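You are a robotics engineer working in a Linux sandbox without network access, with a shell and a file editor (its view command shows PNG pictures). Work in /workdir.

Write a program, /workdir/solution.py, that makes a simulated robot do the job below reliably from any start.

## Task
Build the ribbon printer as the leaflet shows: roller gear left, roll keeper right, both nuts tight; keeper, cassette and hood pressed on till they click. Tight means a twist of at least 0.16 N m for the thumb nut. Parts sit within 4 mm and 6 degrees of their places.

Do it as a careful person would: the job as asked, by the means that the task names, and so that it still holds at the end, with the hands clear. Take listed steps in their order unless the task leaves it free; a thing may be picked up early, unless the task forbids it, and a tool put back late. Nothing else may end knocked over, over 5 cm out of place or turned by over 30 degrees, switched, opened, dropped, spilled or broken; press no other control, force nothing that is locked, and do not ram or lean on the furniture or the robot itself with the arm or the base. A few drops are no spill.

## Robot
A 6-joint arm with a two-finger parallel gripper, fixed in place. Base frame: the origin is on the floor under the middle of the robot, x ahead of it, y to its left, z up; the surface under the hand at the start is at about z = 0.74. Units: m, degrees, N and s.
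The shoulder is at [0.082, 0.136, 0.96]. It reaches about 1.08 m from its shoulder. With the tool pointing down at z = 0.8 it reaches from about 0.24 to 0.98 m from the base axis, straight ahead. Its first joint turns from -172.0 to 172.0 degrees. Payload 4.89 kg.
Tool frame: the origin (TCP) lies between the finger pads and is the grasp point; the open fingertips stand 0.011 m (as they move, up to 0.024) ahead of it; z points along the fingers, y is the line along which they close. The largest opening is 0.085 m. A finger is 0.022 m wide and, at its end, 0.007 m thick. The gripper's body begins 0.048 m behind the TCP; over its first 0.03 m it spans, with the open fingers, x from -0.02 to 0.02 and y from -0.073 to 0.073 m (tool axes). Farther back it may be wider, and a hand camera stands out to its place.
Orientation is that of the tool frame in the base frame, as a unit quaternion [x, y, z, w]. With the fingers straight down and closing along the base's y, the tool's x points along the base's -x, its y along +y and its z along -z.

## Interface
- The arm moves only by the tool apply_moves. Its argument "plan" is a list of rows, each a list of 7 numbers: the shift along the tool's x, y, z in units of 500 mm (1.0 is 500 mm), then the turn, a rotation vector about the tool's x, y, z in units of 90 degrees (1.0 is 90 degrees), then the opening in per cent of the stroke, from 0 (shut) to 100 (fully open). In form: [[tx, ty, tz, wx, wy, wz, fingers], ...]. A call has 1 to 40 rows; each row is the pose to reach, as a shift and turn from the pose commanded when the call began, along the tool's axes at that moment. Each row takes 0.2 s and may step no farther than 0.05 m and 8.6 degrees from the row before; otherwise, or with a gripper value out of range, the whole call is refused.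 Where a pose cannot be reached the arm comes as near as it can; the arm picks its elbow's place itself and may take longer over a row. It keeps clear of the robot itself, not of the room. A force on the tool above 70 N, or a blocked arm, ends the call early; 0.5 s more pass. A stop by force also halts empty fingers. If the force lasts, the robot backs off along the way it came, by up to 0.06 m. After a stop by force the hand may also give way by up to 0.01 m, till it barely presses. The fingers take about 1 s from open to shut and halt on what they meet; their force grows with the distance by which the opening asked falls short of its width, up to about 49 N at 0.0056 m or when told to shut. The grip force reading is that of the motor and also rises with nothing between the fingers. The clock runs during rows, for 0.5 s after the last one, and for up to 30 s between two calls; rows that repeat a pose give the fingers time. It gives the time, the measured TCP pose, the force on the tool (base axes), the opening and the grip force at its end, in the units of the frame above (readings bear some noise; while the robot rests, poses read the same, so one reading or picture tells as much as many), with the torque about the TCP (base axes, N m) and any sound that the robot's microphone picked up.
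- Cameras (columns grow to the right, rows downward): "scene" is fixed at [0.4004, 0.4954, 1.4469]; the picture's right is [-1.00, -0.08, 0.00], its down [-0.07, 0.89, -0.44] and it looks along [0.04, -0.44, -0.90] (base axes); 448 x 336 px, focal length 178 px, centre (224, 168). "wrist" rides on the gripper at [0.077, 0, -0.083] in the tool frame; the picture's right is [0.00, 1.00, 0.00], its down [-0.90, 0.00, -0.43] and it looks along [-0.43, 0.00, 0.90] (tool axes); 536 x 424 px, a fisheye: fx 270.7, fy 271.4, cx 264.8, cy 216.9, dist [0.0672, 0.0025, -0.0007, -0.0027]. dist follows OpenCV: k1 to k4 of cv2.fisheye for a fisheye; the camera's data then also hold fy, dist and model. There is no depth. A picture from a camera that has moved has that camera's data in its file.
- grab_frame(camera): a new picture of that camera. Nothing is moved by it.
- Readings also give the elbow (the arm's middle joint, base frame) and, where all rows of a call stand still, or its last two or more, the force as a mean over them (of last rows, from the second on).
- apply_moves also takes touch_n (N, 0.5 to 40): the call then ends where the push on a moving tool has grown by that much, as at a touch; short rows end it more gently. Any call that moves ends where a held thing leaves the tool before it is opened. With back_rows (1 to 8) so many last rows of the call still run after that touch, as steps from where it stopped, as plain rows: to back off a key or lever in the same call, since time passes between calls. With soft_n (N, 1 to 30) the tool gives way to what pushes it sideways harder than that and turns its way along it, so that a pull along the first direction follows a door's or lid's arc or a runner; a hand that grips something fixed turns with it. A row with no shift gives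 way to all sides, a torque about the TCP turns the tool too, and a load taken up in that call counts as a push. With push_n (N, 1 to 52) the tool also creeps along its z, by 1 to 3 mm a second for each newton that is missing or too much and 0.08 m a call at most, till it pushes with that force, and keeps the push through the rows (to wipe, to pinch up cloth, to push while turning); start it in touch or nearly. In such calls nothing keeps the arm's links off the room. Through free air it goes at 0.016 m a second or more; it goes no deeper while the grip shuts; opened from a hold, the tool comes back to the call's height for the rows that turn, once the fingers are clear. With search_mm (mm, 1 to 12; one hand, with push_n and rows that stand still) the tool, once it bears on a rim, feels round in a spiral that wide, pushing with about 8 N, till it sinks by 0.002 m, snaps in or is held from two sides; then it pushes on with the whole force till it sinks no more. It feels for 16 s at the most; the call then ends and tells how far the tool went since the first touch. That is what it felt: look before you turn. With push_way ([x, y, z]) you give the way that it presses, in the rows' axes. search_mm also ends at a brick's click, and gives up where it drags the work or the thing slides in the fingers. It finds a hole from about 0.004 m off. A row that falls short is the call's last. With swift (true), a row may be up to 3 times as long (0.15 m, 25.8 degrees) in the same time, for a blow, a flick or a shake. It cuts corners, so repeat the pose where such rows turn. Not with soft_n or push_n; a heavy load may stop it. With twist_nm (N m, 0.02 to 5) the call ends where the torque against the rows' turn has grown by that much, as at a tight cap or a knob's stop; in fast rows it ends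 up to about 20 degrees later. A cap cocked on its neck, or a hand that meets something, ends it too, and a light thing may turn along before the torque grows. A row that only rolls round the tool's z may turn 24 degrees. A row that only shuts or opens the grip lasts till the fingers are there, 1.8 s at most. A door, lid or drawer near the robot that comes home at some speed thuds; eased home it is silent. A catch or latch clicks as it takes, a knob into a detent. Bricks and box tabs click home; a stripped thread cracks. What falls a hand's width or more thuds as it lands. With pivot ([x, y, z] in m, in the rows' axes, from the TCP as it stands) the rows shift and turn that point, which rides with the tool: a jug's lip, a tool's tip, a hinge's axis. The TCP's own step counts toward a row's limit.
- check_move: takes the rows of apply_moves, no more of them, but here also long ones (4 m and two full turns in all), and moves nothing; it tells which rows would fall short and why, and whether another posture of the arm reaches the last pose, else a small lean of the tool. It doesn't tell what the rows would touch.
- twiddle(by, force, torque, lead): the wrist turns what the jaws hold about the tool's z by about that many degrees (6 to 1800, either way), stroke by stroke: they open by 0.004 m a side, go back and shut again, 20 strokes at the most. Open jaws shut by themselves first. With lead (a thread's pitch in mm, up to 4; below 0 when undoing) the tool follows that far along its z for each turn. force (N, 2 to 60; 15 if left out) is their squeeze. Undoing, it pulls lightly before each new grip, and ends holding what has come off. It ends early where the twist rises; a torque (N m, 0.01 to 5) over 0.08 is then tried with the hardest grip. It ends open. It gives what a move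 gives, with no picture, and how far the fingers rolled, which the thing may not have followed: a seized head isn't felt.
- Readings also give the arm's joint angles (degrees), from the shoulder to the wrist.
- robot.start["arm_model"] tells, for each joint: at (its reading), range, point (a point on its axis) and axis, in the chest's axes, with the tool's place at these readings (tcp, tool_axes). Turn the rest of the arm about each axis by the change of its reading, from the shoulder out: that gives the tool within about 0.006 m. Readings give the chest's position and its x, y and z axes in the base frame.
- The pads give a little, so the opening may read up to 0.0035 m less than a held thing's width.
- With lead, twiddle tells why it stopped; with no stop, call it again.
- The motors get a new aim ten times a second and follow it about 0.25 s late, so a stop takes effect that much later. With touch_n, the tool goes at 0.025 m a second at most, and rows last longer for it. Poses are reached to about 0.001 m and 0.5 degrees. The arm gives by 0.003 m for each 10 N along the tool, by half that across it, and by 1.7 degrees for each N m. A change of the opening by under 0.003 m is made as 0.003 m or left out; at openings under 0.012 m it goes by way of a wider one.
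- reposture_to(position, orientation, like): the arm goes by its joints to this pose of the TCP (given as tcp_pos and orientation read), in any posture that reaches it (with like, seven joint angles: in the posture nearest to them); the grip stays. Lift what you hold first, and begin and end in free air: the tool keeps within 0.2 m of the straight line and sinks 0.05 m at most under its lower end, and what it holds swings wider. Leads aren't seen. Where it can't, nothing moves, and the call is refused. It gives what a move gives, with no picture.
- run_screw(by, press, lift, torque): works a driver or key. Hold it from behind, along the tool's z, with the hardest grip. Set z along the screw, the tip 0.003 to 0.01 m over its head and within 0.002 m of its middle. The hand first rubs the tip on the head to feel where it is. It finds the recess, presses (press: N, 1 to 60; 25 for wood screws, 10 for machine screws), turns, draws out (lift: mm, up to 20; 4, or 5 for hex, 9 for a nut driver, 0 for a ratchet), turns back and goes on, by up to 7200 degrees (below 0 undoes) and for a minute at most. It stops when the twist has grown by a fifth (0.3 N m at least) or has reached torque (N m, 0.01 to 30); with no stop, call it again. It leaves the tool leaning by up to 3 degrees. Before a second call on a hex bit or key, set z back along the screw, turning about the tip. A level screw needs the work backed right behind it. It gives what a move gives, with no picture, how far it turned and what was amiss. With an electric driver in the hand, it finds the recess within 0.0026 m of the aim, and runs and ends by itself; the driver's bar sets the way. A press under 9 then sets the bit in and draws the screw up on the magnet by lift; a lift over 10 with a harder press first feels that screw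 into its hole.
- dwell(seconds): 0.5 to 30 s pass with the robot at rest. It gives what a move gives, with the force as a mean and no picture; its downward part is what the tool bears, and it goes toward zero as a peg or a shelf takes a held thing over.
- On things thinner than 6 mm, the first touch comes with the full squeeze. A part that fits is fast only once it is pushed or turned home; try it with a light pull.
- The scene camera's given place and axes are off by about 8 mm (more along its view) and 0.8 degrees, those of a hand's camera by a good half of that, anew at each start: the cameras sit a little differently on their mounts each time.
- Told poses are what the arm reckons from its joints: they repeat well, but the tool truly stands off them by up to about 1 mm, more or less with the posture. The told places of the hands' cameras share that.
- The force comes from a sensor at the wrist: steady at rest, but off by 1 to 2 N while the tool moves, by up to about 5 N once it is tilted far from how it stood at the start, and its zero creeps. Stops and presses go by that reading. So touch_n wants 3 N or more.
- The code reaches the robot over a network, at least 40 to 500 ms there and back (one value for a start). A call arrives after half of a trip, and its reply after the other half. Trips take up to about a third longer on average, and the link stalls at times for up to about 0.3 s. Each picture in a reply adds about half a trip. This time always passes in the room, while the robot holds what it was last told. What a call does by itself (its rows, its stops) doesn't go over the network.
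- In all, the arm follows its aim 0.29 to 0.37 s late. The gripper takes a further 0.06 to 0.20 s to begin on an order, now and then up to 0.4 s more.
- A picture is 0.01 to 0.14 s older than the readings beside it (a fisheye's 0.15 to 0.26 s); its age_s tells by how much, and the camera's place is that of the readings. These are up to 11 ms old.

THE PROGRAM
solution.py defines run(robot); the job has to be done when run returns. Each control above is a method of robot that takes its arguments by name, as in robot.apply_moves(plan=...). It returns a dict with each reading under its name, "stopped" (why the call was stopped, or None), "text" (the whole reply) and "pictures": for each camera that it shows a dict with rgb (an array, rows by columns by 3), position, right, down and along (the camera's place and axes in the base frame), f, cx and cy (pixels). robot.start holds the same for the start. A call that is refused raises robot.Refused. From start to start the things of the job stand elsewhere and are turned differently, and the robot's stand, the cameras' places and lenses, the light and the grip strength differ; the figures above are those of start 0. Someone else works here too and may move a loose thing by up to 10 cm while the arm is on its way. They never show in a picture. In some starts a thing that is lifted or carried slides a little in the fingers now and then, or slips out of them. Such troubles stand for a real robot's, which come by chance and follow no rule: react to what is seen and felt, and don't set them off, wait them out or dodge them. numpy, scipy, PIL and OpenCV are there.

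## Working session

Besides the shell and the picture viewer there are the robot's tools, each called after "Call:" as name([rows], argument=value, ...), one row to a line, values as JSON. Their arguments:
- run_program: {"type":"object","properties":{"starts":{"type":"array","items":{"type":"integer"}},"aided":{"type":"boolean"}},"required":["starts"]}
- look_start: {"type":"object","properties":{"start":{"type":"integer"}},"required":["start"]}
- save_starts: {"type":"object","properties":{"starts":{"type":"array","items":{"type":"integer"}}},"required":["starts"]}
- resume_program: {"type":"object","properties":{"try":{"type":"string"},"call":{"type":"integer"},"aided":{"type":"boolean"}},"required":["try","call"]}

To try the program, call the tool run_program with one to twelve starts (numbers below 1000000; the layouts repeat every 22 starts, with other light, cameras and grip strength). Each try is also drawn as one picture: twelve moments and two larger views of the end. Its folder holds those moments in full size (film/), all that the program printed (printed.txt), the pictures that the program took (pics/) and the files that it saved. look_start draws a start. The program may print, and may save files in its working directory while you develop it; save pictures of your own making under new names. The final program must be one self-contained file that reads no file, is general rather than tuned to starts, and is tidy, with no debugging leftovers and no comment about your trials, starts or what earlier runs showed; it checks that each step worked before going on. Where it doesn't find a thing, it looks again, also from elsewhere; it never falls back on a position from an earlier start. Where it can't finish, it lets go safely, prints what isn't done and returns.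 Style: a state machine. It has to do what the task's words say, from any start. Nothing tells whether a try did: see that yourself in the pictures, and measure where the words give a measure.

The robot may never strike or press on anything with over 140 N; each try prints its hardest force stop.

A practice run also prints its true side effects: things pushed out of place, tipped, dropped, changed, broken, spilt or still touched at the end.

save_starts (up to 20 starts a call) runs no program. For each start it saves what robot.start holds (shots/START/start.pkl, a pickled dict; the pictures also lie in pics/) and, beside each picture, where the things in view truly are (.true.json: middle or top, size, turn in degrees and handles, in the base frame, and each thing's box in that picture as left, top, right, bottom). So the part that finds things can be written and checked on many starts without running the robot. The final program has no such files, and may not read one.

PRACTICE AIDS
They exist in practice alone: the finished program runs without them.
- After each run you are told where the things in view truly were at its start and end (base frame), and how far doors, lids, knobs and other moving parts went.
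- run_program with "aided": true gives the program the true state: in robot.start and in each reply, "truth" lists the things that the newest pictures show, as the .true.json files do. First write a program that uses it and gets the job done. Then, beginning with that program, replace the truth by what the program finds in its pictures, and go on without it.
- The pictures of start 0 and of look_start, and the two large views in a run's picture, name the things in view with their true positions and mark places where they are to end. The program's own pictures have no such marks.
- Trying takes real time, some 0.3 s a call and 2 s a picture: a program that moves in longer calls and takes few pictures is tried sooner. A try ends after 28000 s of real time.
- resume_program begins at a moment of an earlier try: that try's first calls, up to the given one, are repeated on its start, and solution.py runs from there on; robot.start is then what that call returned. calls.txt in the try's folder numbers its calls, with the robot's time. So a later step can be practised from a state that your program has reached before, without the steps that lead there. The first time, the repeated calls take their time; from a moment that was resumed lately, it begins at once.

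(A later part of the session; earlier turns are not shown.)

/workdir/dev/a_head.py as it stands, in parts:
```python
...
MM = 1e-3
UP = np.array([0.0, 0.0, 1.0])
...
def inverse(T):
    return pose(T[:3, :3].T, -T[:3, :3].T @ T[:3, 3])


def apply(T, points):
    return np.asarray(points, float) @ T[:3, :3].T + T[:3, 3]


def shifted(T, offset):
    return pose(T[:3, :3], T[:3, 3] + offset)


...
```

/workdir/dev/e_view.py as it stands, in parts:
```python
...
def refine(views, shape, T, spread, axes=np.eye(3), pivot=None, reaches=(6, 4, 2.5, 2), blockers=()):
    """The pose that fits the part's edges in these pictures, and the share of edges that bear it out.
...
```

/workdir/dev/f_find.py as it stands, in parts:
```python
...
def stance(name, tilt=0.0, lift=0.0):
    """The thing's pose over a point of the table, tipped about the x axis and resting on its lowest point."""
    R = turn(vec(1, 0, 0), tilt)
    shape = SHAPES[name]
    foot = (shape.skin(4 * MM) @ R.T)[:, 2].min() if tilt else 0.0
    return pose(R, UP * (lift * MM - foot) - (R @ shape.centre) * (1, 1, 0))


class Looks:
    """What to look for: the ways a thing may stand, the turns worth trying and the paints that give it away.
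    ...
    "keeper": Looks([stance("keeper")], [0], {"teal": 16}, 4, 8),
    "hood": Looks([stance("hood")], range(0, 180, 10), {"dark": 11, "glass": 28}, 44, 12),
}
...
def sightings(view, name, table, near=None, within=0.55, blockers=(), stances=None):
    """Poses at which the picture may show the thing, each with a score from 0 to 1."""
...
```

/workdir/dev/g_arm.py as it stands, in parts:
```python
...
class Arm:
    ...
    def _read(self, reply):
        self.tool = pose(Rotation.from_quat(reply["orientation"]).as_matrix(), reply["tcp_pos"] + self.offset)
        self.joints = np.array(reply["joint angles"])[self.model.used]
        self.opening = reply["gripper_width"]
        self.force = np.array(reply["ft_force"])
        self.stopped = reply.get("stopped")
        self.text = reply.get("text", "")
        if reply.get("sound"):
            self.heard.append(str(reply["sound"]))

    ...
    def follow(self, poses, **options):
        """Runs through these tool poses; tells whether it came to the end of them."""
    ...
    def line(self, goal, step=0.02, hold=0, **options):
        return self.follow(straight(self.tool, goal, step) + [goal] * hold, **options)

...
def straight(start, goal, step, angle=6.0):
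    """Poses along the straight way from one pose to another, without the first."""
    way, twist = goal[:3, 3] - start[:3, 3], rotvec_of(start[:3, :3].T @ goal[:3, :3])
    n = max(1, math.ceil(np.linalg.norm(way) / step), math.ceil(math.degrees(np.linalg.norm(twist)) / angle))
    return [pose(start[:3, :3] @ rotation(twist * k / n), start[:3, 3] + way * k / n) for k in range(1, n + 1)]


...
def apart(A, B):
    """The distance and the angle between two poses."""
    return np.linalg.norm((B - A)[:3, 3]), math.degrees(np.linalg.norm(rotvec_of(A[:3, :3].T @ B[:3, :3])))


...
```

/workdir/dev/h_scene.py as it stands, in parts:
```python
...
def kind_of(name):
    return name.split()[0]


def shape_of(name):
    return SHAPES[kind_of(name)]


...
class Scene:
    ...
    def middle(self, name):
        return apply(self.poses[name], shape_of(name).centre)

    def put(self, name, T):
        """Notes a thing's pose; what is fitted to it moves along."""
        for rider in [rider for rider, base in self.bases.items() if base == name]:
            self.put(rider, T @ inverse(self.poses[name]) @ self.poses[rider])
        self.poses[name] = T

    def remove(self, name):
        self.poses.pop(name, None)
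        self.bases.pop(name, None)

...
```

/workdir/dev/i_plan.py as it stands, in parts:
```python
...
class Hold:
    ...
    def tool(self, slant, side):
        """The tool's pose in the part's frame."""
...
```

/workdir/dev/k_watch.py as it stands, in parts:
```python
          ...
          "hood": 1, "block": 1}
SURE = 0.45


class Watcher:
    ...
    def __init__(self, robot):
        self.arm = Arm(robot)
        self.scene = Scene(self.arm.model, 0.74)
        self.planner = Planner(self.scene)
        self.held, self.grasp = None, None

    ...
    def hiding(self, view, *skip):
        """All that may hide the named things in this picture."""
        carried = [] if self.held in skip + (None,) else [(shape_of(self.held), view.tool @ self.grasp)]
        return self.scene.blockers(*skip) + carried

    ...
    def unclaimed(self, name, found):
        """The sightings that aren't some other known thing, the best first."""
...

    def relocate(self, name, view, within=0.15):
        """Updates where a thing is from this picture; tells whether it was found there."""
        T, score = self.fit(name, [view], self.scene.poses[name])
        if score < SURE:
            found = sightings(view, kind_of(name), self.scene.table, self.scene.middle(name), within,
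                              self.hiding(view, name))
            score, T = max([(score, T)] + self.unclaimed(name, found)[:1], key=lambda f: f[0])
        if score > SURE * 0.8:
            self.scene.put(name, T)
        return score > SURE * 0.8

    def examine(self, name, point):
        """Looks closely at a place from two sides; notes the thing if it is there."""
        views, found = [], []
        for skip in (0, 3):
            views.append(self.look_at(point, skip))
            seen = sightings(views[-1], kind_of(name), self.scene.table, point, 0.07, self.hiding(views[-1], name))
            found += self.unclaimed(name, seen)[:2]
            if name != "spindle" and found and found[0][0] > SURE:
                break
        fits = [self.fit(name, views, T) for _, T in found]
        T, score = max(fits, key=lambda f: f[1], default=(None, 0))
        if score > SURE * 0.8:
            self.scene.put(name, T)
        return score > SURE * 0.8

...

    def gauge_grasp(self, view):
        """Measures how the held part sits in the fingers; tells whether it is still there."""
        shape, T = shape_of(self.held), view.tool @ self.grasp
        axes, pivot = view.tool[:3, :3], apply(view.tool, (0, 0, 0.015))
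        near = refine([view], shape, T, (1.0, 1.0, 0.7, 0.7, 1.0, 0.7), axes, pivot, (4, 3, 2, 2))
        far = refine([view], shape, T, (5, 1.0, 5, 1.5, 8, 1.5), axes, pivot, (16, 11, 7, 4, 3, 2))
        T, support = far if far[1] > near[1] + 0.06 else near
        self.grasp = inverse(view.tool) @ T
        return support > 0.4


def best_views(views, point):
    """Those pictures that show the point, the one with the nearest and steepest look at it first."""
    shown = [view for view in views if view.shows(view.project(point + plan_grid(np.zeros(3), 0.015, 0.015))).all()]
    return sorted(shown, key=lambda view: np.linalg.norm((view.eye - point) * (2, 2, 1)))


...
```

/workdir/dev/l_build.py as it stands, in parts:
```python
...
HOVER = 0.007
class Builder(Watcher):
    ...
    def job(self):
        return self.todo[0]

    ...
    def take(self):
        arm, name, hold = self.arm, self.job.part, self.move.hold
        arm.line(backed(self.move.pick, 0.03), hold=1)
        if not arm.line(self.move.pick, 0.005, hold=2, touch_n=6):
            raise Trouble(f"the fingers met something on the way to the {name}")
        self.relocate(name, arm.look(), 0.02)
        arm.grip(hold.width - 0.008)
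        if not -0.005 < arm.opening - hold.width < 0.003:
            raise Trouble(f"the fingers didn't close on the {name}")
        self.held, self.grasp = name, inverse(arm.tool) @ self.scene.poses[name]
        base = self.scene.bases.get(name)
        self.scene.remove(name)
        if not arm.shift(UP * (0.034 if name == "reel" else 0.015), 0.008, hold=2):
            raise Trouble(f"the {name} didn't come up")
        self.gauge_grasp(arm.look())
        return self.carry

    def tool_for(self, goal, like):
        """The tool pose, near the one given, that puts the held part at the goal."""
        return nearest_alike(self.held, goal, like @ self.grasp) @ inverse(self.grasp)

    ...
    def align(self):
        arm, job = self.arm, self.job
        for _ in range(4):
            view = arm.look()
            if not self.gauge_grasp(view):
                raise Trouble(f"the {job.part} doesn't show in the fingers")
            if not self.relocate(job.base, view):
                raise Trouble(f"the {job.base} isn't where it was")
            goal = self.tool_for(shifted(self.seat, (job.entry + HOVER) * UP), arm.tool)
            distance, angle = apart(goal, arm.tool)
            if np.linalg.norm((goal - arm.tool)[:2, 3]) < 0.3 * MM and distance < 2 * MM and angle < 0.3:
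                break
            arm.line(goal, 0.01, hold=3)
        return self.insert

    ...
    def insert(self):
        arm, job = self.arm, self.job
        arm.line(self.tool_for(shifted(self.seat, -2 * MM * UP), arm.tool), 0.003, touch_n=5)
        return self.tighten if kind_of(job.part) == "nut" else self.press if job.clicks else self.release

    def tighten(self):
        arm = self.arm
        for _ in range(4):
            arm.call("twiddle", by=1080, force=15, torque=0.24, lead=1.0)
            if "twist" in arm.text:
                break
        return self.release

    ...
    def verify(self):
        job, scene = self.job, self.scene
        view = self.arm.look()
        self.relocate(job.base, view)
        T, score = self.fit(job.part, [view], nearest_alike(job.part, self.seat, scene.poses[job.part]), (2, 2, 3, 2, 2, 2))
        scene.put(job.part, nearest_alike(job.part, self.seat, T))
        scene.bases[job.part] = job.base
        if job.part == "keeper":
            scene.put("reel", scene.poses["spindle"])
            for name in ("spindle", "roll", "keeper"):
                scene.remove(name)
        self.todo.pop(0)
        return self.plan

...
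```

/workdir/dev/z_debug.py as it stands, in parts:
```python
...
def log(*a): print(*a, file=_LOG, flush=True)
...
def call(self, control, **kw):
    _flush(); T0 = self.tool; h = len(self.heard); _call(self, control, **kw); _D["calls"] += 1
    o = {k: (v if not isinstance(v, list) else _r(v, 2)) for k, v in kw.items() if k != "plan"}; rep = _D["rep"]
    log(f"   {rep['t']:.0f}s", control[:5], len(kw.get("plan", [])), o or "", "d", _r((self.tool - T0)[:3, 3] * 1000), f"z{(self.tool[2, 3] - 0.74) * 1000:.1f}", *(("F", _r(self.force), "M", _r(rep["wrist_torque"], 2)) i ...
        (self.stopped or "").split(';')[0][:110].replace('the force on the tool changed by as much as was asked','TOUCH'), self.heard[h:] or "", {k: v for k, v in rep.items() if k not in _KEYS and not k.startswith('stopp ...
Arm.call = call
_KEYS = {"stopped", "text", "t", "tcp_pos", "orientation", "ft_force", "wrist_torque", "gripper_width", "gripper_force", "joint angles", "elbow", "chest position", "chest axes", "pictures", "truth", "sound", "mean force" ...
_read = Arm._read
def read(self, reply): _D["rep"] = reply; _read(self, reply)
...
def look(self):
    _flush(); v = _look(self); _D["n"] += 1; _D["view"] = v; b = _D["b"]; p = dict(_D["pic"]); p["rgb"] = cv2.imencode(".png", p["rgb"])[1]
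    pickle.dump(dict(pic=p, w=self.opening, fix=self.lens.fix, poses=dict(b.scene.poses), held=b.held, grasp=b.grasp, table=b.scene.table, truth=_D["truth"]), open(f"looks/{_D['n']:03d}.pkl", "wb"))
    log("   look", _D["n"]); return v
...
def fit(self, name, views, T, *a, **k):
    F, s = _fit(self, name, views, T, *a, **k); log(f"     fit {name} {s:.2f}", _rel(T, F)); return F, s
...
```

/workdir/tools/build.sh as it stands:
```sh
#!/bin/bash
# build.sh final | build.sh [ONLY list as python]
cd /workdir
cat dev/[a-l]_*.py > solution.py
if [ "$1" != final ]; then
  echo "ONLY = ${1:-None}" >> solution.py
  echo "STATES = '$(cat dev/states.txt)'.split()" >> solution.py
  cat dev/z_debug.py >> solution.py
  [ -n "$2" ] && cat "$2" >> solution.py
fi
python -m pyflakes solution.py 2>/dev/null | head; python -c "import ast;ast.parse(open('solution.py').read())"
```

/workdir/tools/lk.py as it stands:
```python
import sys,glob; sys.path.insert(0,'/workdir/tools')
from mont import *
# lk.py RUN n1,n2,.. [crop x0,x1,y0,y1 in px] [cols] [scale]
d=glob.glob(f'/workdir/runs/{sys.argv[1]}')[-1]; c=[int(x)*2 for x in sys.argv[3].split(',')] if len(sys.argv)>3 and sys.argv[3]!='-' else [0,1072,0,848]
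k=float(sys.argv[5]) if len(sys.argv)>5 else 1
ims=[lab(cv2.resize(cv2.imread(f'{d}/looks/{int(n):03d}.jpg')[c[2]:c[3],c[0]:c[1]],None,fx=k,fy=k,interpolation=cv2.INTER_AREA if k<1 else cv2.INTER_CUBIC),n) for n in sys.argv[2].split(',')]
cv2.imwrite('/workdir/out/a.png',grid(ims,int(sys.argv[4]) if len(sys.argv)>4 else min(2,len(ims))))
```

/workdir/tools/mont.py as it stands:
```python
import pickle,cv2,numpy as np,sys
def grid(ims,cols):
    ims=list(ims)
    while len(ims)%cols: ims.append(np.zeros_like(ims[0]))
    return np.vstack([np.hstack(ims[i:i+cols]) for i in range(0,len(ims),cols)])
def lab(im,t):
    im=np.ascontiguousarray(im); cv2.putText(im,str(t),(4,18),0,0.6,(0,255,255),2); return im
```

```bash
cd /workdir; sed -n '/^align spindle/,$p' runs/013_start9/log.txt | grep -v '^   look' | cut -c1-330 | head -150
```

```text
align spindle
     grasp True [0.08 0.01 -0.06] [-0.0 0.0 0.0]
     fit block 0.59 [-0.28 -0.16 -0.27][0.0 0.0 0.1]
   117s apply 4  d [0.1 -1.0 0.0] z106.9 w24.1/42    
     grasp True [0.03 0.00 -0.04] [-0.0 -0.0 -0.0]
     fit block 0.56 [-0.04 0.04 -0.10][0.0 0.0 0.0]
   119s apply 4  d [-0.2 0.8 -0.2] z106.6 w24.1/42    
     grasp True [0.01 -0.00 -0.02] [-0.0 -0.0 0.0]
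     fit block 0.54 [-0.00 -0.05 0.04][0.0 0.0 -0.0]
insert spindle
   123s apply 12 {'touch_n': 5} d [-0.1 0.3 -30.8] z75.7 F [-1.2 0.2 4.4] M [-0.06 -0.04 -0.02] w24.1/42    
     above seat 0.2
release spindle
   124s apply 1  d [0.2 -0.2 -2.3] z73.4 w32.0/0    
   126s apply 5  d [0.2 -0.2 35.1] z108.5 w32.0/0    
verify spindle
     fit block 0.58 [-0.01 0.13 0.08][0.0 0.0 0.0]
     fit spindle 0.73 [0.18 0.32 -0.27][-0.0 -0.0 -0.0]
     TRUTH spindle [810 -120 796] yaw 27 tilt 0
plan roller
     cost 1.8 lean 0/0 open 42 final True
reach roller
   132s apply 21  d [-184.0 27.3 -23.7] z84.9 w41.8/0    
     fit roller 0.61 [0.08 0.06 0.27][0.0 0.2 0.0]
take roller
   134s apply 2  d [0.2 -0.1 -19.6] z64.9 w41.8/0    
   136s apply 8 {'touch_n': 6} d [0.6 1.0 -29.5] z35.4 F [-0.4 0.5 0.6] M [-0.05 -0.05 0.01] w41.8/0    
     fit roller 0.54 [-0.03 0.45 -0.02][0.0 -0.0 -0.0]
   138s apply 1  d [0.0 -0.1 0.1] z35.7 w17.6/29    
   140s apply 4  d [0.0 0.1 14.7] z50.4 w17.6/29    
     grasp True [0.10 0.06 -0.07] [-0.0 0.5 0.0]
carry roller
   146s apply 20  d [75.9 -206.9 22.4] z72.8 w17.6/29    
align roller
     grasp True [0.11 0.01 -0.14] [-0.0 0.1 -0.0]
     fit body 0.61 [0.35 0.02 0.17][0.0 0.0 0.0]
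   148s apply 4  d [-0.6 -1.1 -1.8] z71.1 w17.6/29    
     grasp True [0.01 -0.01 -0.04] [-0.0 0.0 -0.1]
     fit body 0.61 [0.24 -0.01 0.19][0.0 0.0 -0.0]
   150s apply 4  d [-0.3 0.6 0.5] z71.8 w17.6/29    
     grasp True [0.06 -0.01 -0.05] [-0.0 0.0 -0.0]
     fit body 0.63 [-0.15 0.04 -0.16][0.0 0.0 0.0]
   152s apply 4  d [0.0 0.1 -0.1] z71.5 w17.6/29    
     grasp True [0.03 0.01 -0.05] [-0.0 0.0 -0.0]
     fit body 0.62 [0.04 -0.14 -0.08][0.0 0.0 0.0]
   154s apply 4  d [1.1 -0.6 -0.1] z71.3 w17.6/28    
insert roller
   157s apply 9 {'touch_n': 5} d [-1.0 0.4 -22.9] z48.4 F [-0.6 -0.5 1.2] M [0.11 -0.08 0.01] w17.6/30 stopped in row 9: TOUCH   
     above seat 1.1
release roller
   158s apply 1  d [0.0 0.1 0.0] z48.4 w26.3/0    
   160s apply 5  d [0.0 0.1 34.6] z83.0 w26.3/0    
verify roller
     fit body 0.59 [-0.25 0.19 -0.01][0.0 0.0 0.0]
     fit roller 0.52 [-0.23 0.61 -0.24][0.6 0.0 0.0]
     TRUTH roller [0 -69 31] yaw 0 tilt 9
plan head
     cost 0.9 lean 0/0 open 60 final True
reach head
   163s apply 8  d [-153.0 55.6 -9.3] z73.8 w59.8/0    
     fit head 0.82 [0.22 -0.36 0.26][0.0 0.0 -0.1]
take head
   164s apply 2  d [0.1 -0.1 -19.1] z55.1 w59.8/0    
   167s apply 9 {'touch_n': 6} d [0.0 0.1 -30.5] z24.6 F [0.4 0.3 0.2] M [-0.02 0.04 0.00] w59.8/0    
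     fit head 0.68 [-0.13 0.28 0.22][0.0 0.0 0.1]
   170s apply 1  d [0.0 0.0 0.1] z24.2 w36.0/42    
   171s apply 4  d [-0.1 0.3 14.7] z38.9 w36.0/42    
     grasp True [0.03 -0.32 -0.10] [-0.2 0.1 0.2]
carry head
   176s apply 17  d [142.0 -55.4 59.9] z98.9 w36.0/42    
align head
     grasp True [0.10 0.06 -0.06] [-0.1 0.1 0.2]
     fit body 0.63 [-0.15 -0.30 0.18][0.0 0.0 -0.1]
   178s apply 4  d [-0.1 0.1 -0.2] z98.6 w36.0/42    
     grasp True [-0.03 -0.01 0.06] [-0.0 -0.0 -0.0]
     fit body 0.64 [0.20 0.08 0.15][0.0 0.0 0.1]
   180s apply 4  d [0.2 -0.8 0.5] z99.3 w36.0/42    
     grasp True [0.01 0.01 -0.02] [-0.1 0.0 0.0]
     fit body 0.63 [-0.16 0.03 -0.12][0.0 0.0 -0.0]
   182s apply 4  d [-0.4 1.0 -0.3] z98.9 w36.0/42    
     grasp True [0.03 0.00 -0.06] [-0.0 0.0 0.0]
     fit body 0.64 [0.14 -0.07 -0.01][0.0 0.0 0.0]
   185s apply 4  d [0.5 -0.9 0.8] z99.7 w36.0/42    
insert head
   188s apply 11 {'touch_n': 5} d [-0.7 0.3 -30.3] z69.4 F [-0.1 -0.8 0.4] M [0.12 -0.05 -0.01] w36.0/42 stopped in row 11: TOUCH   
     above seat 0.4
release head
   189s apply 1  d [0.0 0.1 0.0] z69.4 w43.9/0    
   191s apply 5  d [-0.3 0.3 35.1] z104.5 w43.9/0    
verify head
     fit body 0.66 [0.17 0.09 -0.18][0.0 0.0 -0.0]
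     fit head 0.50 [0.21 -0.33 -0.41][0.3 -0.2 -0.4]
     TRUTH head [-0 -80 50] yaw 0 tilt 0
plan nut 1
     cost 1.2 lean 0/0 open 47 final True
reach nut 1
   195s apply 14  d [-262.0 -175.3 -27.1] z77.3 w47.2/0    
     fit nut 1 0.83 [0.20 -0.78 -0.01][0.0 0.0 -0.0]
take nut 1
   197s apply 3  d [0.2 -1.3 -20.2] z57.3 w47.2/0    
   200s apply 9 {'touch_n': 6} d [0.5 -0.3 -30.4] z26.9 F [-0.6 0.3 -0.1] M [-0.03 -0.11 0.00] w47.2/0    
     fit nut 1 0.75 [0.08 -0.06 0.32][0.0 0.0 0.0]
   202s apply 1  d [0.0 0.0 0.1] z27.0 w22.7/41    
   204s apply 4  d [-0.3 0.4 15.1] z42.1 w22.7/41    
     grasp True [0.01 0.24 -0.04] [-0.0 0.1 0.0]
carry nut 1
   210s apply 24  d [259.6 222.4 60.6] z102.5 w22.7/42    
align nut 1
     grasp True [0.09 0.02 -0.17] [-0.0 0.0 0.0]
     fit body 0.58 [0.22 0.73 -0.48][0.0 0.0 -0.1]
   213s apply 4  d [-0.1 0.7 -1.8] z100.7 w22.7/41    
     grasp True [-0.03 -0.02 0.08] [0.0 0.1 -0.0]
     fit body 0.58 [0.15 0.03 -0.28][0.0 0.0 -0.1]
insert nut 1
   215s apply 7 {'touch_n': 5} d [-0.2 0.2 -13.2] z87.3 F [-0.3 0.5 0.9] M [-0.06 -0.05 0.01] w22.7/42 stopped in row 7: TOUCH   
     above seat 5.2
tighten nut 1
   282s twidd 0 {'by': 1080, 'force': 15, 'torque': 0.24, 'lead': 1.0} d [-0.9 0.6 -2.3] z85.0 F [0.1 -0.4 0.6] M [0.06 0.02 0.00] w34.6/0   {'fingers rolled': 1050.0, 'strokes': 7} t: 281.7
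tcp_pos: [0.6871, -0.2511, 0.8254]
orientation: [0.999, -0.046, 0.003, 0.001]
ft_force: [0.1, -0.4, 0.6]
mean force: [0.14, -0.07, 0.53]
wrist_torque: [0.06, 0.02, 0.0]
gripper_width: 0.0346
gripper_force: 0.1
joint angles: [-33.3, 35.8, 0.0, 91.5, 127.7, 90.0, 152.0]
elbow: [0.2721, -0.1311, 1.3049]
chest position: [-0.0001, 0.0001, 0.9599]
chest axes: [[1.0, 0.0, 0.0], [0.0, 1.0, 0.0], 
   346s twidd 0 {'by': 1080, 'force': 15, 'torque': 0.24, 'lead': 1.0} d [1.3 -0.2 -1.9] z83.1 F [-0.4 0.0 0.2] M [0.01 -0.05 0.01] w34.6/0   {'fingers rolled': 900.0, 'strokes': 6} t: 345.9
tcp_pos: [0.6884, -0.2513, 0.8235]
orientation: [0.999, -0.042, 0.002, 0.002]
ft_force: [-0.4, 0.0, 0.2]
mean force: [-0.47, 0.06, 0.17]
wrist_torque: [0.01, -0.05, 0.01]
gripper_width: 0.0346
gripper_force: 0.0
joint angles: [-33.2, 36.1, 0.0, 91.3, 127.7, 90.0, 151.6]
elbow: [0.2729, -0.131, 1.303]
chest position: [-0.0001, 0.0001, 0.9599]
chest axes: [[1.0, 0.0, 0.0], [0.0, 1.0, 0.0], 
   383s twidd 0 {'by': 1080, 'force': 15, 'torque': 0.24, 'lead': 1.0} d [-1.0 0.2 -0.1] z83.0 F [-0.2 0.8 -1.0] M [-0.11 -0.03 0.01] w34.6/0 the twist at the wrist rose to the torque asked for  {'fingers rolled': 239.0, 'strokes': 4} t: 382.8
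tcp_pos: [0.6874, -0.2511, 0.8234]
orientation: [0.2, 0.98, 0.001, 0.004]
ft_force: [-0.2, 0.8, -1.0]
mean force: [-0.05, 0.77, -1.06]
wrist_torque: [-0.11, -0.03, 0.01]
gripper_width: 0.0346
gripper_force: 0.0
joint angles: [-33.4, 36.0, 0.0, 91.6, 128.0, 89.7, -10.3]
```

```bash
cd /workdir; cat > tools/lg.sh <<'EOF'
#!/bin/bash
# lg.sh RUN from-regex [to-regex] [width]
f=$(ls -d /workdir/runs/$1*|tail -1)/log.txt
sed -n "/$2/,${3:-\$}p" $f | grep -Ev '^(   look|tcp_pos|orientation|ft_force|mean force|wrist_torque|gripper_|joint|elbow|chest)' | sed 's/ *$//' | cut -c1-${4:-190}
EOF
chmod +x tools/lg.sh; tools/lg.sh 013 '^release nut 1' | grep -Ev 'grasp True|apply [1-5]  d|^(reach|take|carry|align|plan|release|verify) ' | head -100; grep -n 'twidd' runs/013_start9/calls.txt | head -3 | cut -c1-300; cat runs/013_start9/printed.txt | head
```

```text
     fit body 0.65 [-0.42 0.10 0.18][0.0 0.0 0.0]
     fit nut 1 0.83 [-0.09 0.50 0.43][-0.1 0.0 0.0]
     TRUTH nut [589 -340 747] yaw 176 tilt 0; nut [-48 -87 63] yaw 138 tilt 0
     cost 1.2 lean 0/0 open 47 final True
   389s apply 7  d [-100.3 -88.2 -40.9] z77.3 w47.2/0
     fit nut 2 0.76 [0.50 -0.22 0.13][0.0 0.0 -0.0]
   394s apply 8 {'touch_n': 6} d [-0.8 -0.1 -29.7] z27.4 F [0.1 0.3 -0.3] M [-0.02 0.02 0.00] w47.2/0
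     fit nut 2 0.73 [0.13 0.11 0.10][0.0 0.0 -0.0]
   402s apply 15  d [90.8 -3.7 58.5] z100.9 w22.7/42
     fit body 0.66 [-0.54 -0.02 0.23][0.0 0.0 0.0]
     fit body 0.68 [0.12 0.10 -0.14][0.0 0.0 0.0]
     fit body 0.67 [-0.15 0.26 0.01][0.0 0.0 -0.0]
insert nut 2
   409s apply 7 {'touch_n': 5} d [-0.5 -0.2 -13.8] z87.9 F [-0.3 1.1 0.1] M [-0.17 -0.04 -0.01] w22.7/42 stopped in row 7: TOUCH
     above seat 5.1
tighten nut 2
   474s twidd 0 {'by': 1080, 'force': 15, 'torque': 0.24, 'lead': 1.0} d [-0.3 0.2 -2.4] z85.5 F [0.5 0.6 -0.3] M [-0.08 0.06 0.00] w34.9/0   {'fingers rolled': 1060.0, 'strokes': 7} t: 474.
   537s twidd 0 {'by': 1080, 'force': 15, 'torque': 0.24, 'lead': 1.0} d [0.2 0.3 -0.8] z84.7 F [-0.3 -0.2 0.3] M [0.03 -0.03 0.02] w34.6/0   {'fingers rolled': 900.0, 'strokes': 6} t: 537.4
   572s twidd 0 {'by': 1080, 'force': 15, 'torque': 0.24, 'lead': 1.0} d [-0.3 0.1 -0.5] z84.2 F [-0.2 0.3 0.0] M [-0.04 -0.02 0.00] w34.6/0 the twist at the wrist rose to the torque asked f
     above seat 1.4
     fit body 0.71 [-0.14 -0.36 0.23][0.0 0.0 -0.1]
     fit nut 2 0.80 [-0.44 -0.40 0.31][-0.3 -0.1 0.0]
     TRUTH nut [47 -88 63] yaw -109 tilt 0; nut [-48 -87 63] yaw 138 tilt 0
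     cost 1.6 lean 0/0 open 79 final True
   580s apply 13  d [-91.2 -156.0 -36.0] z83.5 w79.2/0
     fit cassette 0.76 [0.14 0.65 0.10][0.0 0.0 0.3]
   584s apply 9 {'touch_n': 6} d [0.2 -0.5 -30.6] z33.3 F [-0.2 0.2 0.2] M [-0.01 -0.04 0.02] w79.2/0
     fit cassette 0.67 [-0.21 0.09 0.29][0.0 0.0 0.3]
   595s apply 29  d [157.8 196.5 7.0] z55.6 w56.2/42
     fit body 0.60 [0.17 -0.72 0.15][0.0 0.0 -0.0]
     fit body 0.62 [0.16 0.12 0.18][0.0 0.0 0.0]
     fit body 0.63 [0.12 -0.09 -0.05][0.0 0.0 -0.0]
     fit body 0.62 [-0.09 0.06 0.07][0.0 0.0 0.0]
insert cassette
   606s apply 6 {'touch_n': 5} d [0.0 1.1 -12.3] z44.4 F [-0.5 0.5 0.8] M [-0.02 -0.04 0.00] w56.2/42 stopped in row 6: TOUCH
     above seat 1.9
press cassette
   609s apply 10 {'push_n': 48, 'push_way': '[0.06 0.00 1.00]'} d [1.2 -0.1 -4.9] z39.5 F [-9.3 8.7 45.2] M [0.15 0.07 0.00] w56.2/43   {'heard': 'snap'}
   610s apply 5 {'push_n': 2, 'push_way': '[0.07 0.00 1.00]'} d [0.0 0.0 -0.2] z39.3 F [-1.2 1.9 3.5] M [0.00 -0.46 0.00] w56.2/42
     above seat -3.2
     fit body 0.62 [-0.02 0.04 -0.11][0.0 0.0 -0.0]
     fit cassette 0.58 [0.05 -1.29 0.17][-1.7 -0.2 0.2]
     TRUTH cassette [-1 -26 24] yaw 0 tilt 0
     cost 0.1 lean 0/0 open 78 final True
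   619s apply 19  d [95.4 305.5 23.4] z96.2 w78.8/0
     fit roll 0.80 [0.10 0.51 0.36][0.0 0.0 0.1]
   624s apply 9 {'touch_n': 6} d [0.8 0.1 -30.2] z46.4 F [-0.3 0.3 0.0] M [-0.03 -0.03 0.00] w78.8/0
     fit roll 0.68 [0.04 -0.15 0.45][0.0 0.0 -0.0]
   633s apply 18  d [-26.3 -123.2 99.3] z160.7 w53.3/42
     fit spindle 0.70 [0.17 0.52 -0.20][-0.0 0.0 0.0]
     fit spindle 0.70 [0.03 -0.03 -0.14][-0.0 0.0 0.0]
     fit spindle 0.70 [0.14 0.10 0.04][0.0 -0.0 -0.0]
     fit spindle 0.71 [-0.19 -0.22 -0.06][-0.0 0.0 0.0]
insert roll
   647s apply 29 {'touch_n': 5} d [0.5 0.1 -82.6] z77.2 F [-1.3 1.0 3.0] M [-0.07 -0.03 0.01] w53.3/42
     above seat 0.7
     fit spindle 0.72 [0.52 -0.08 -0.11][0.0 -0.0 -0.0]
     fit roll 0.75 [-0.34 -0.00 1.32][0.1 0.1 -0.0]
     TRUTH roll [810 -120 795] yaw -96 tilt 0
     cost 0.1 lean 0/0 open 46 final True
   655s apply 15  d [-131.2 165.3 -32.1] z78.2 w46.4/0
     fit keeper 0.89 [0.61 0.00 0.12][0.0 0.0 -0.0]
   659s apply 9 {'touch_n': 6} d [0.0 -0.2 -29.6] z28.7 F [-0.9 0.2 0.1] M [-0.01 -0.13 0.01] w46.4/0
     fit keeper 0.81 [-0.06 0.11 0.51][0.0 0.0 -0.0]
   669s apply 21  d [129.5 -165.6 99.8] z143.4 w22.0/42
     fit spindle 0.39 [-0.24 -0.11 0.14][-0.0 0.0 0.0]
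     fit spindle 0.40 [-0.05 0.18 0.05][0.0 -0.0 -0.0]
     fit spindle 0.39 [-0.22 -0.03 0.07][0.0 -0.0 -0.0]
     fit spindle 0.39 [-0.12 -0.15 0.06][-0.0 0.0 0.0]
     cpu 19
insert keeper
   698s apply 12 {'touch_n': 5} d [0.4 -0.3 -31.3] z111.4 F [0.1 0.8 0.3] M [-0.09 0.00 0.00] w22.0/42 stopped in row 12: TOUCH
     above seat 2.2
press keeper
   701s apply 10 {'push_n': 48, 'push_way': '[-0.01 0.00 1.00]'} d [1.0 0.1 -3.3] z108.1 F [-7.9 2.6 46.4] M [0.02 0.20 -0.02] w22.0/42   {'heard': 'snap'}
   703s apply 5 {'push_n': 2, 'push_way': '[0.00 0.01 1.00]'} d [-0.6 0.7 0.2] z108.3 F [1.0 0.2 2.8] M [-0.14 -0.17 -0.03] w22.0/42
     above seat -0.9
     fit spindle 0.46 [0.65 0.69 -0.38][-0.0 0.0 0.0]
     fit keeper 0.85 [0.11 -0.01 0.79][-0.2 -0.0 0.0]
     TRUTH keeper [810 -119 828] yaw -13 tilt 0
     cost 7.8 lean 45/45 open 78 final True
   711s apply 13  d [-41.5 10.7 -44.3] z97.5 w78.1/0
     fit reel 0.42 [-1.00 0.03 1.34][0.0 -0.0 -0.0]
Traceback (most recent call last):
  File "solution.py", line 1662, in run
    try: b.run()
         ~~~~~^^
  File "solution.py", line 1396, in run
    state = state()
  File "solution.py", line 1648, in g
    r = f(self, *a); _flush()
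  File "solution.py", line 1461, in reach
    if not self.relocate(name, arm.look()):
           ~~~~~~~~~~~~~^^^^^^^^^^^^^^^^^^
  File "solution.py", line 1277, in relocate
    found = sightings(view, kind_of(name), self.scene.table, self.scene.middle(name), within,
  File "solution.py", line 740, in sightings
    for spot in likely_spots(view, LOOKS[name], table, view.eye if near is None else near, within, 6):
                                   ~~~~~^^^^^^
98:98 281.7 s twiddle
99:99 345.9 s twiddle
100:100 382.8 s twiddle
CRASH .table, self.scene.middle(name), within,
                      self.hiding(view, name))
  File "solution.py", line 740, in sightings
    for spot in likely_spots(view, LOOKS[name], table, view.eye if near is None else near, within, 6):
                                   ~~~~~^^^^^^
KeyError: 'reel'
```

```bash
cd /workdir; ls runs/013_start9/looks | tail -2; grep -n -A6 -E '^(take|align|verify) (cassette|keeper)' runs/013_start9/log.txt | grep -E 'look|grasp|^[0-9]*:' | cut -c1-80 | tr '\n' ';'
```

```text
072.jpg
072.pkl
334:take cassette;337-   look 49;345:align cassette;346-   look 51;347-     grasp True [-0.10 0.19 0.35] [-0.3 1.6 -0.1];350-   look 52;351-     grasp True [0.29 0.08 -0.20] [-0.2 0.3 0.0];372:verify cassette;373-   look 55;428:take keeper;431-   look 65;439:align keeper;440-   look 67;441-     grasp True [0.04 -0.03 -0.04] [0.0 -0.0 0.0];444-   look 68;445-     grasp True [-0.04 -0.00 0.03] [0.0 0.0 -0.0];467:verify keeper;468-   look 71;
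```

```bash
cd /workdir; python tools/lk.py 013_start9 50,54,55,70,71,72 130,400,130,400 3 1; sed -n '334,360p' runs/013_start9/log.txt | grep -E 'grasp'
```

```text
     grasp True [-0.67 0.33 1.31] [0.0 1.1 -0.0]
     grasp True [-0.10 0.19 0.35] [-0.3 1.6 -0.1]
     grasp True [0.29 0.08 -0.20] [-0.2 0.3 0.0]
     grasp True [1.05 -0.26 -0.86] [0.2 0.7 0.2]
     grasp True [-0.50 0.24 0.34] [-0.1 -0.4 0.3]
```

View /workdir/out/a.png

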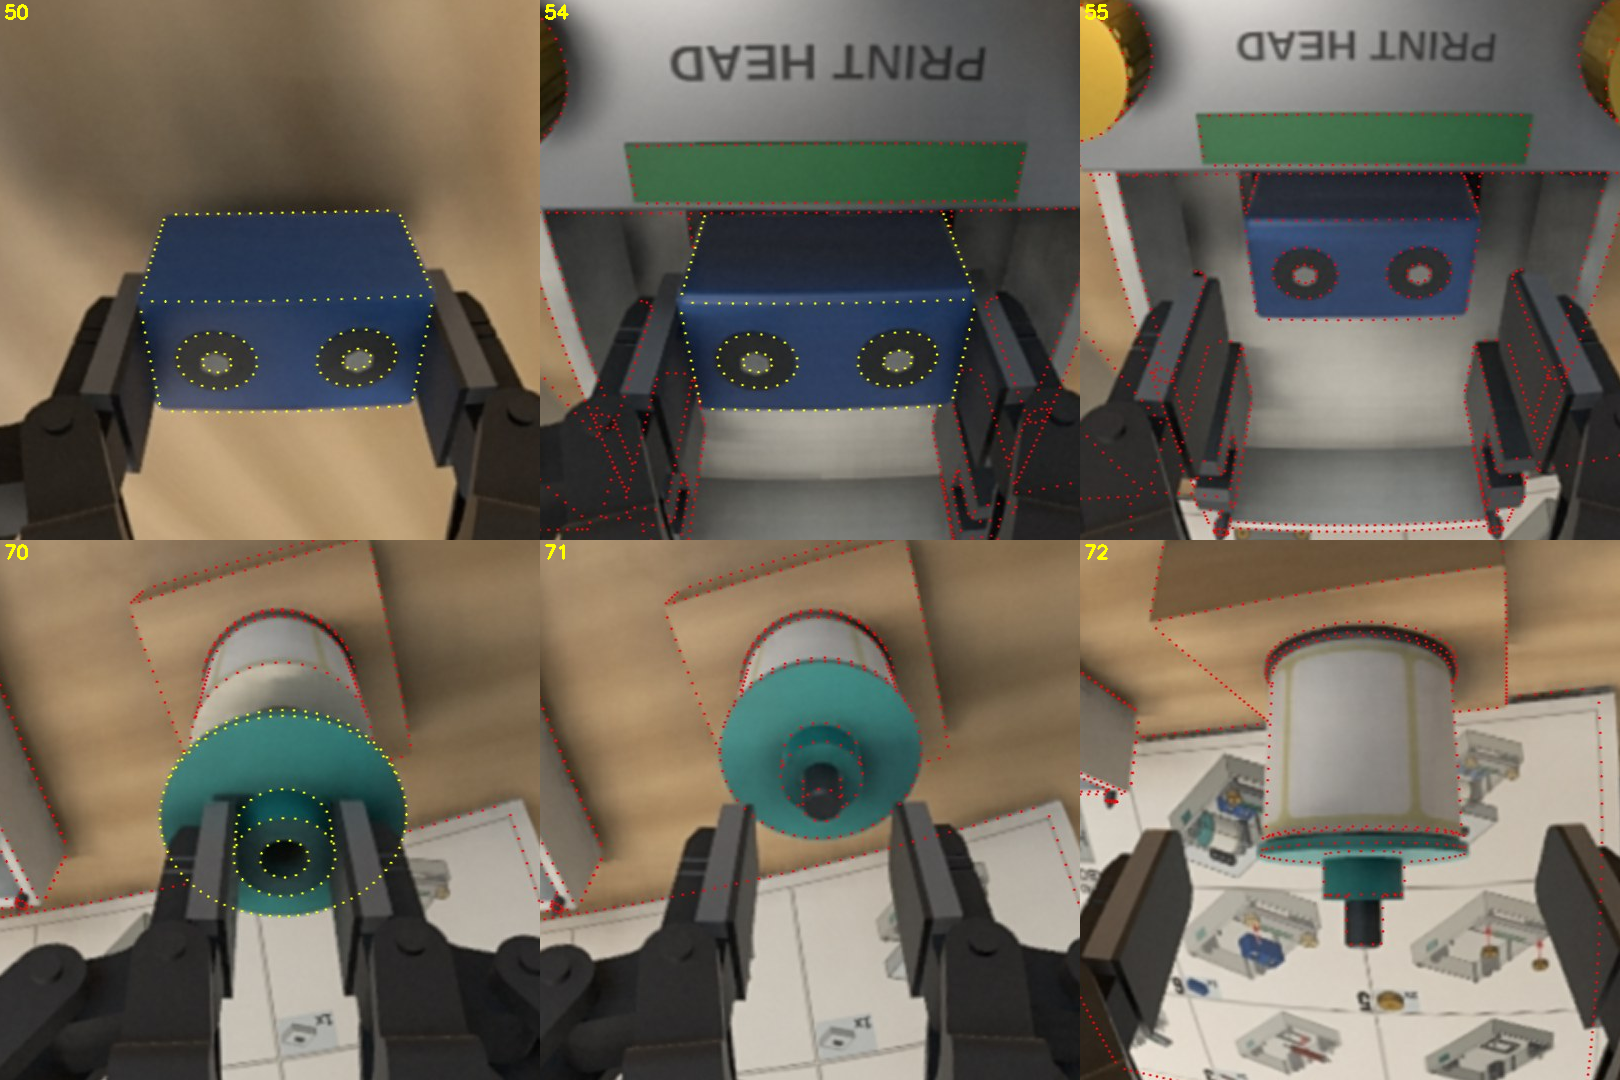

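```bash
cd /workdir; python - <<'EOF'
p='dev/g_arm.py'; s=open(p).read()
s=s.replace('''        self.text = reply.get("text", "")
        if reply.get("sound"):
            self.heard.append(str(reply["sound"]))''','''        if reply.get("heard"):
            self.heard.append(str(reply["heard"]))''')
open(p,'w').write(s)

p='dev/f_find.py'; s=open(p).read()
s=s.replace('''    "hood": Looks(''','''    "reel": Looks([stance("reel", 90)], range(0, 360, 12), {"white": 18, "teal": 30}, 29, 24),
    "hood": Looks(''')
open(p,'w').write(s)

p='dev/k_watch.py'; s=open(p).read()
a=s.index("    def relocate("); b=s.index("    def examine(")
s=s[:a]+'''    def relocate(self, name, view, within=0.15):
        """Updates where a thing is from this picture; tells whether it was found there."""
        scene = self.scene
        T, score = self.fit(name, [view], scene.poses[name])
        confirmed = score > SURE or (score > LIKELY and apart(T, scene.poses[name])[0] < 2.5 * MM)
        if not confirmed and name not in scene.bases:
            found = sightings(view, kind_of(name), scene.table, scene.middle(name), within, self.hiding(view, name))
            score, T = max([(score, T)] + self.unclaimed(name, found)[:1], key=lambda f: f[0])
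            confirmed = score > SURE * 0.85
        if confirmed:
            scene.put(name, T)
        return confirmed

'''+s[b:]
s=s.replace("SURE = 0.45\n","SURE, LIKELY = 0.45, 0.3\n")
a=s.index("    def gauge_grasp("); b=s.index("def best_views")
s=s[:a]+'''    def fit_held(self, view, wide=False):
        """How the held part seems to sit in the fingers, and the share of its edges that bear that out."""
        spread, reaches = ((5, 1, 5, 1.5, 8, 1.5), (16, 11, 7, 4, 3, 2)) if wide else ((1, 1, 0.7, 0.7, 1, 0.7), (4, 3, 2, 2))
        T, support = refine([view], shape_of(self.held), view.tool @ self.first_grasp, spread, view.tool[:3, :3],
                            apply(view.tool, (0, 0, 0.015)), reaches)
        return inverse(view.tool) @ T, support

    def note_grasp(self, name, view):
        """Takes a thing out of the scene and into the hand, and learns how it looks there."""
        self.held = name
        self.grasp = self.first_grasp = inverse(view.tool) @ self.scene.poses[name]
        self.illusion = inverse(self.fit_held(view)[0]) @ self.grasp
        self.scene.remove(name)

    def gauge_grasp(self, view):
        """Measures how the held part sits in the fingers; tells whether it is still there."""
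        near, far = self.fit_held(view), self.fit_held(view, wide=True)
        if far[1] > near[1] + 0.06:
            self.first_grasp = far[0] @ self.illusion
            near = self.fit_held(view)
        self.grasp = near[0] @ self.illusion
        return near[1] > 0.4


'''+s[b:]
s=s.replace("self.held, self.grasp = None, None","self.held = self.grasp = self.first_grasp = self.illusion = None")
open(p,'w').write(s)

p='dev/l_build.py'; s=open(p).read()
s=s.replace('''        self.held, self.grasp = name, inverse(arm.tool) @ self.scene.poses[name]
        base = self.scene.bases.get(name)
        self.scene.remove(name)
''','''        view = arm.look()
        self.relocate(name, view, 0.02)
        self.note_grasp(name, view)
''')
s=s.replace('''        self.relocate(name, arm.look(), 0.02)
        arm.grip''','''        arm.grip''')
s=s.replace("for _ in range(4):\n            view = arm.look()","for _ in range(3):\n            view = arm.look()")
s=s.replace("< 0.3 * MM and distance < 2 * MM and angle < 0.3","< 0.5 * MM and distance < 2 * MM and angle < 0.4")
s=s.replace('''        arm.line(self.tool_for(shifted(self.seat, -2 * MM * UP), arm.tool), 0.003, touch_n=5)
''','''        above, below = (self.tool_for(shifted(self.seat, rise * UP), arm.tool) for rise in (job.entry + HOVER, -2 * MM))
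        arm.follow([above] + straight(above, below, 0.003), touch_n=5)
''')
s=s.replace('if "twist" in arm.text:','if "twist" in (arm.stopped or ""):')
s=s.replace('''            scene.put("reel", scene.poses["spindle"])
''','''            scene.put("reel", scene.poses["spindle"])
            scene.bases["reel"] = "block"
''')
open(p,'w').write(s)
p='dev/z_debug.py'; s=open(p).read()
s=s.replace('"truth", "sound",','"truth", "heard",').replace(''', self.text[:400] if control != "apply_moves" or "search_mm" in kw else "")''',')')
open(p,'w').write(s)
EOF
tools/build.sh "['spindle','roll','keeper','reel','hood']"
```

```text
(no output)
```

Call:
run_program(starts=[9], aided=true)

```text
start 9: the program ran to its end; ended at 269 s after 110 calls; force stops 0; side effects: none; picture: runs/014_start9/film.png
truly, at the start (base frame, m): printer body middle [0.771, -0.306, 0.774], turned -95.0 degrees; roll spindle middle [0.715, -0.187, 0.792], turned 8.0 degrees; blank label roll middle [0.837, 0.004, 0.764], turned -86.0 degrees; platen roller middle [0.627, -0.092, 0.759], turned -100.0 degrees; print head middle [0.549, -0.244, 0.745], turned -124.0 degrees; roll keeper middle [0.68, 0.046, 0.747], turned -13.0 degrees; ribbon cassette middle [0.587, -0.499, 0.756], turned 154.0 degrees; roll hood middle [0.825, -0.474, 0.764], turned -77.0 degrees; thumb nut middle [0.589, -0.34, 0.747], turned 176.0 degrees; thumb nut middle [0.429, -0.475, 0.747], turned 25.0 degrees; roller rest middle [0.627, -0.092, 0.751], turned -100.0 degrees
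truly, at the end (base frame, m): printer body middle [0.771, -0.306, 0.774], turned -95.0 degrees; roll spindle middle [0.819, -0.309, 0.784], turned -5.0 degrees; blank label roll middle [0.819, -0.309, 0.783], turned 175.0 degrees; platen roller middle [0.627, -0.092, 0.759], turned -100.0 degrees; print head middle [0.549, -0.244, 0.745], turned -124.0 degrees; roll keeper middle [0.816, -0.341, 0.784], turned 175.0 degrees; ribbon cassette middle [0.587, -0.499, 0.756], turned 154.0 degrees; roll hood middle [0.821, -0.31, 0.81], turned -95.0 degrees; thumb nut middle [0.589, -0.34, 0.747], turned 176.0 degrees; thumb nut middle [0.429, -0.475, 0.747], turned 25.0 degrees; spindle block middle [0.81, -0.12, 0.754], turned -90.0 degrees; leaflet middle [1.014, -0.227, 0.873], turned -88.0 degrees; roller rest middle [0.627, -0.092, 0.751], turned -100.0 degrees; staple carton middle [1.0, -0.56, 0.755], turned -96.0 degrees; rubber band carton middle [0.932, -0.61, 0.753], turned -93.0 degrees; ribbon carton middle [1.08, -0.565, 0.785], turned -87.0 degrees
```

```bash
cd /workdir; sed -i 's/\^(   look|/^(XX|/' tools/lg.sh; tools/lg.sh 014 '^plan reel' | head -90
```

```text
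plan reel
     cost 7.8 lean 45/45 open 78 final True
reach reel
   205s apply 13  d [-40.8 10.8 -44.5] z97.4 w78.8/0
   look 29
     fit reel 0.42 [-0.91 0.27 1.40][-0.0 0.0 0.0]
take reel
   207s apply 2  d [12.8 -4.0 -12.4] z85.0 w78.8/0
   209s apply 9 {'touch_n': 6} d [20.4 -4.8 -21.6] z63.4 F [0.6 0.5 -0.6] M [-0.08 -0.09 -0.07] w78.8/0
   212s apply 1  d [0.0 0.0 0.0] z63.4 w53.3/42
   look 30
     fit reel 0.38 [0.10 0.20 -0.03][-0.0 -0.0 2.1]
   214s apply 7  d [-0.1 0.1 34.0] z97.6 w53.3/42
   look 31
     grasp True [0.68 0.08 0.97] [0.0 -0.4 -0.0]
carry reel
   222s apply 34  d [14.7 -200.1 -19.9] z77.4 w53.3/41
align reel
   look 32
     grasp True [0.02 -0.24 -1.44] [-0.0 -0.8 0.0]
     fit body 0.65 [0.52 -0.16 0.08][0.0 0.0 -0.1]
   224s apply 4  d [1.1 0.1 -1.6] z75.8 w53.3/42
   look 33
     grasp True [-0.14 0.01 0.20] [-0.0 0.3 0.1]
     fit body 0.65 [-0.38 -0.06 -0.02][0.0 0.0 0.0]
insert reel
   228s apply 11 {'touch_n': 5} d [0.2 1.0 -24.6] z51.3 F [2.0 1.9 -0.2] M [-0.12 0.17 0.22] w53.3/41 stopped in row 11: TOUCH
     above seat 0.7
release reel
   230s apply 1  d [0.0 0.0 0.0] z51.3 w62.3/0
   232s apply 5  d [-2.4 -24.7 24.2] z75.5 w62.3/0
verify reel
   look 34
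     fit body 0.66 [0.18 -0.03 0.04][0.0 0.0 0.0]
     fit reel 0.51 [-0.51 0.37 -1.23][-0.0 0.3 0.0]
     TRUTH spindle [-1 48 44] yaw 90 tilt 90; roll [-1 48 43] yaw -90 tilt 90; keeper [31 48 44] yaw -90 tilt 90
plan hood
     cost 0.7 lean 0/0 open 38 final True
reach hood
   236s apply 13  d [9.2 -131.5 35.9] z111.2 w38.5/0
   look 35
     fit hood 0.65 [-3.72 0.57 -2.35][0.0 0.0 0.0]
take hood
   237s apply 3  d [-0.6 -4.0 -24.0] z87.3 w38.5/0
   240s apply 8 {'touch_n': 6} d [0.7 0.5 -28.7] z58.6 F [0.1 0.4 0.3] M [-0.04 0.00 0.01] w38.5/0
   241s apply 1  d [0.0 0.0 0.2] z58.8 w14.0/28
   look 36
     fit hood 0.57 [-1.35 -0.08 0.55][0.0 0.0 0.0]
   243s apply 4  d [0.2 -0.3 15.1] z74.0 w14.0/27
   look 37
     grasp True [0.06 0.03 -0.13] [-0.1 -0.2 -0.0]
carry hood
   249s apply 18  d [-4.6 168.1 67.0] z141.1 w14.0/27
align hood
   look 38
     grasp True [0.06 0.03 -0.26] [-0.2 0.4 0.1]
     fit body 0.66 [0.08 -0.41 -0.20][0.0 0.0 0.1]
   251s apply 4  d [0.0 0.1 -1.5] z139.6 w14.0/27
   look 39
     grasp True [0.01 0.01 -0.07] [-0.0 -0.1 -0.0]
     fit body 0.65 [-0.22 0.06 -0.31][0.0 0.0 -0.0]
   253s apply 4  d [0.0 -0.1 0.8] z140.3 w14.0/27
   look 40
     grasp True [0.02 -0.04 0.06] [0.0 0.0 0.1]
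     fit body 0.65 [0.13 0.23 -0.08][0.0 0.0 0.0]
insert hood
   257s apply 14 {'touch_n': 5} d [0.0 0.8 -23.6] z116.7 F [-0.3 0.0 0.3] M [-0.09 -0.07 0.00] w14.0/28 stopped in row 12: TOUCH
     above seat 11.9
press hood
   259s apply 10 {'push_n': 48, 'push_way': '[0.01 0.01 1.00]'} d [0.0 -4.3 -13.5] z103.2 F [-10.3 -4.9 46.3] M [-0.05 0.12 0.04] w14.0/28  ['snap']
   261s apply 5 {'push_n': 2, 'push_way': '[0.02 -0.00 1.00]'} d [0.0 0.0 0.0] z103.2 F [-1.4 -8.2 1.2] M [-0.35 -0.30 0.05] w14.0/28
     above seat -1.6
release hood
   263s apply 1  d [0.0 0.0 0.1] z103.3 w22.3/0
   265s apply 5  d [0.1 4.4 33.7] z137.0 w22.3/0
verify hood
   look 41
     fit body 0.68 [-0.36 -0.02 0.04][0.0 0.0 0.1]
     fit hood 0.41 [-0.15 -0.26 -1.52][0.1 0.5 -0.0]
     TRUTH hood [-0 50 70] yaw 0 tilt 0
plan
finish
   269s apply 14  d [-50.0 3.6 12.6] z149.3 w70.6/0
   look 42
END 269.1 left [] body [-0 0 34] yaw 0 tilt 0; spindle [-1 48 44] yaw 90 tilt 90; roll [-1 48 43] yaw -90 tilt 90; roller [627 -92 759] yaw -100 tilt 9; head [549 -244 745] yaw -124 tilt 0; 
```

```bash
cd /workdir; python tools/lk.py 014_start9 30,33,35,36,40,41 60,470,60,400 3 0.66
```

```text
(no output)
```

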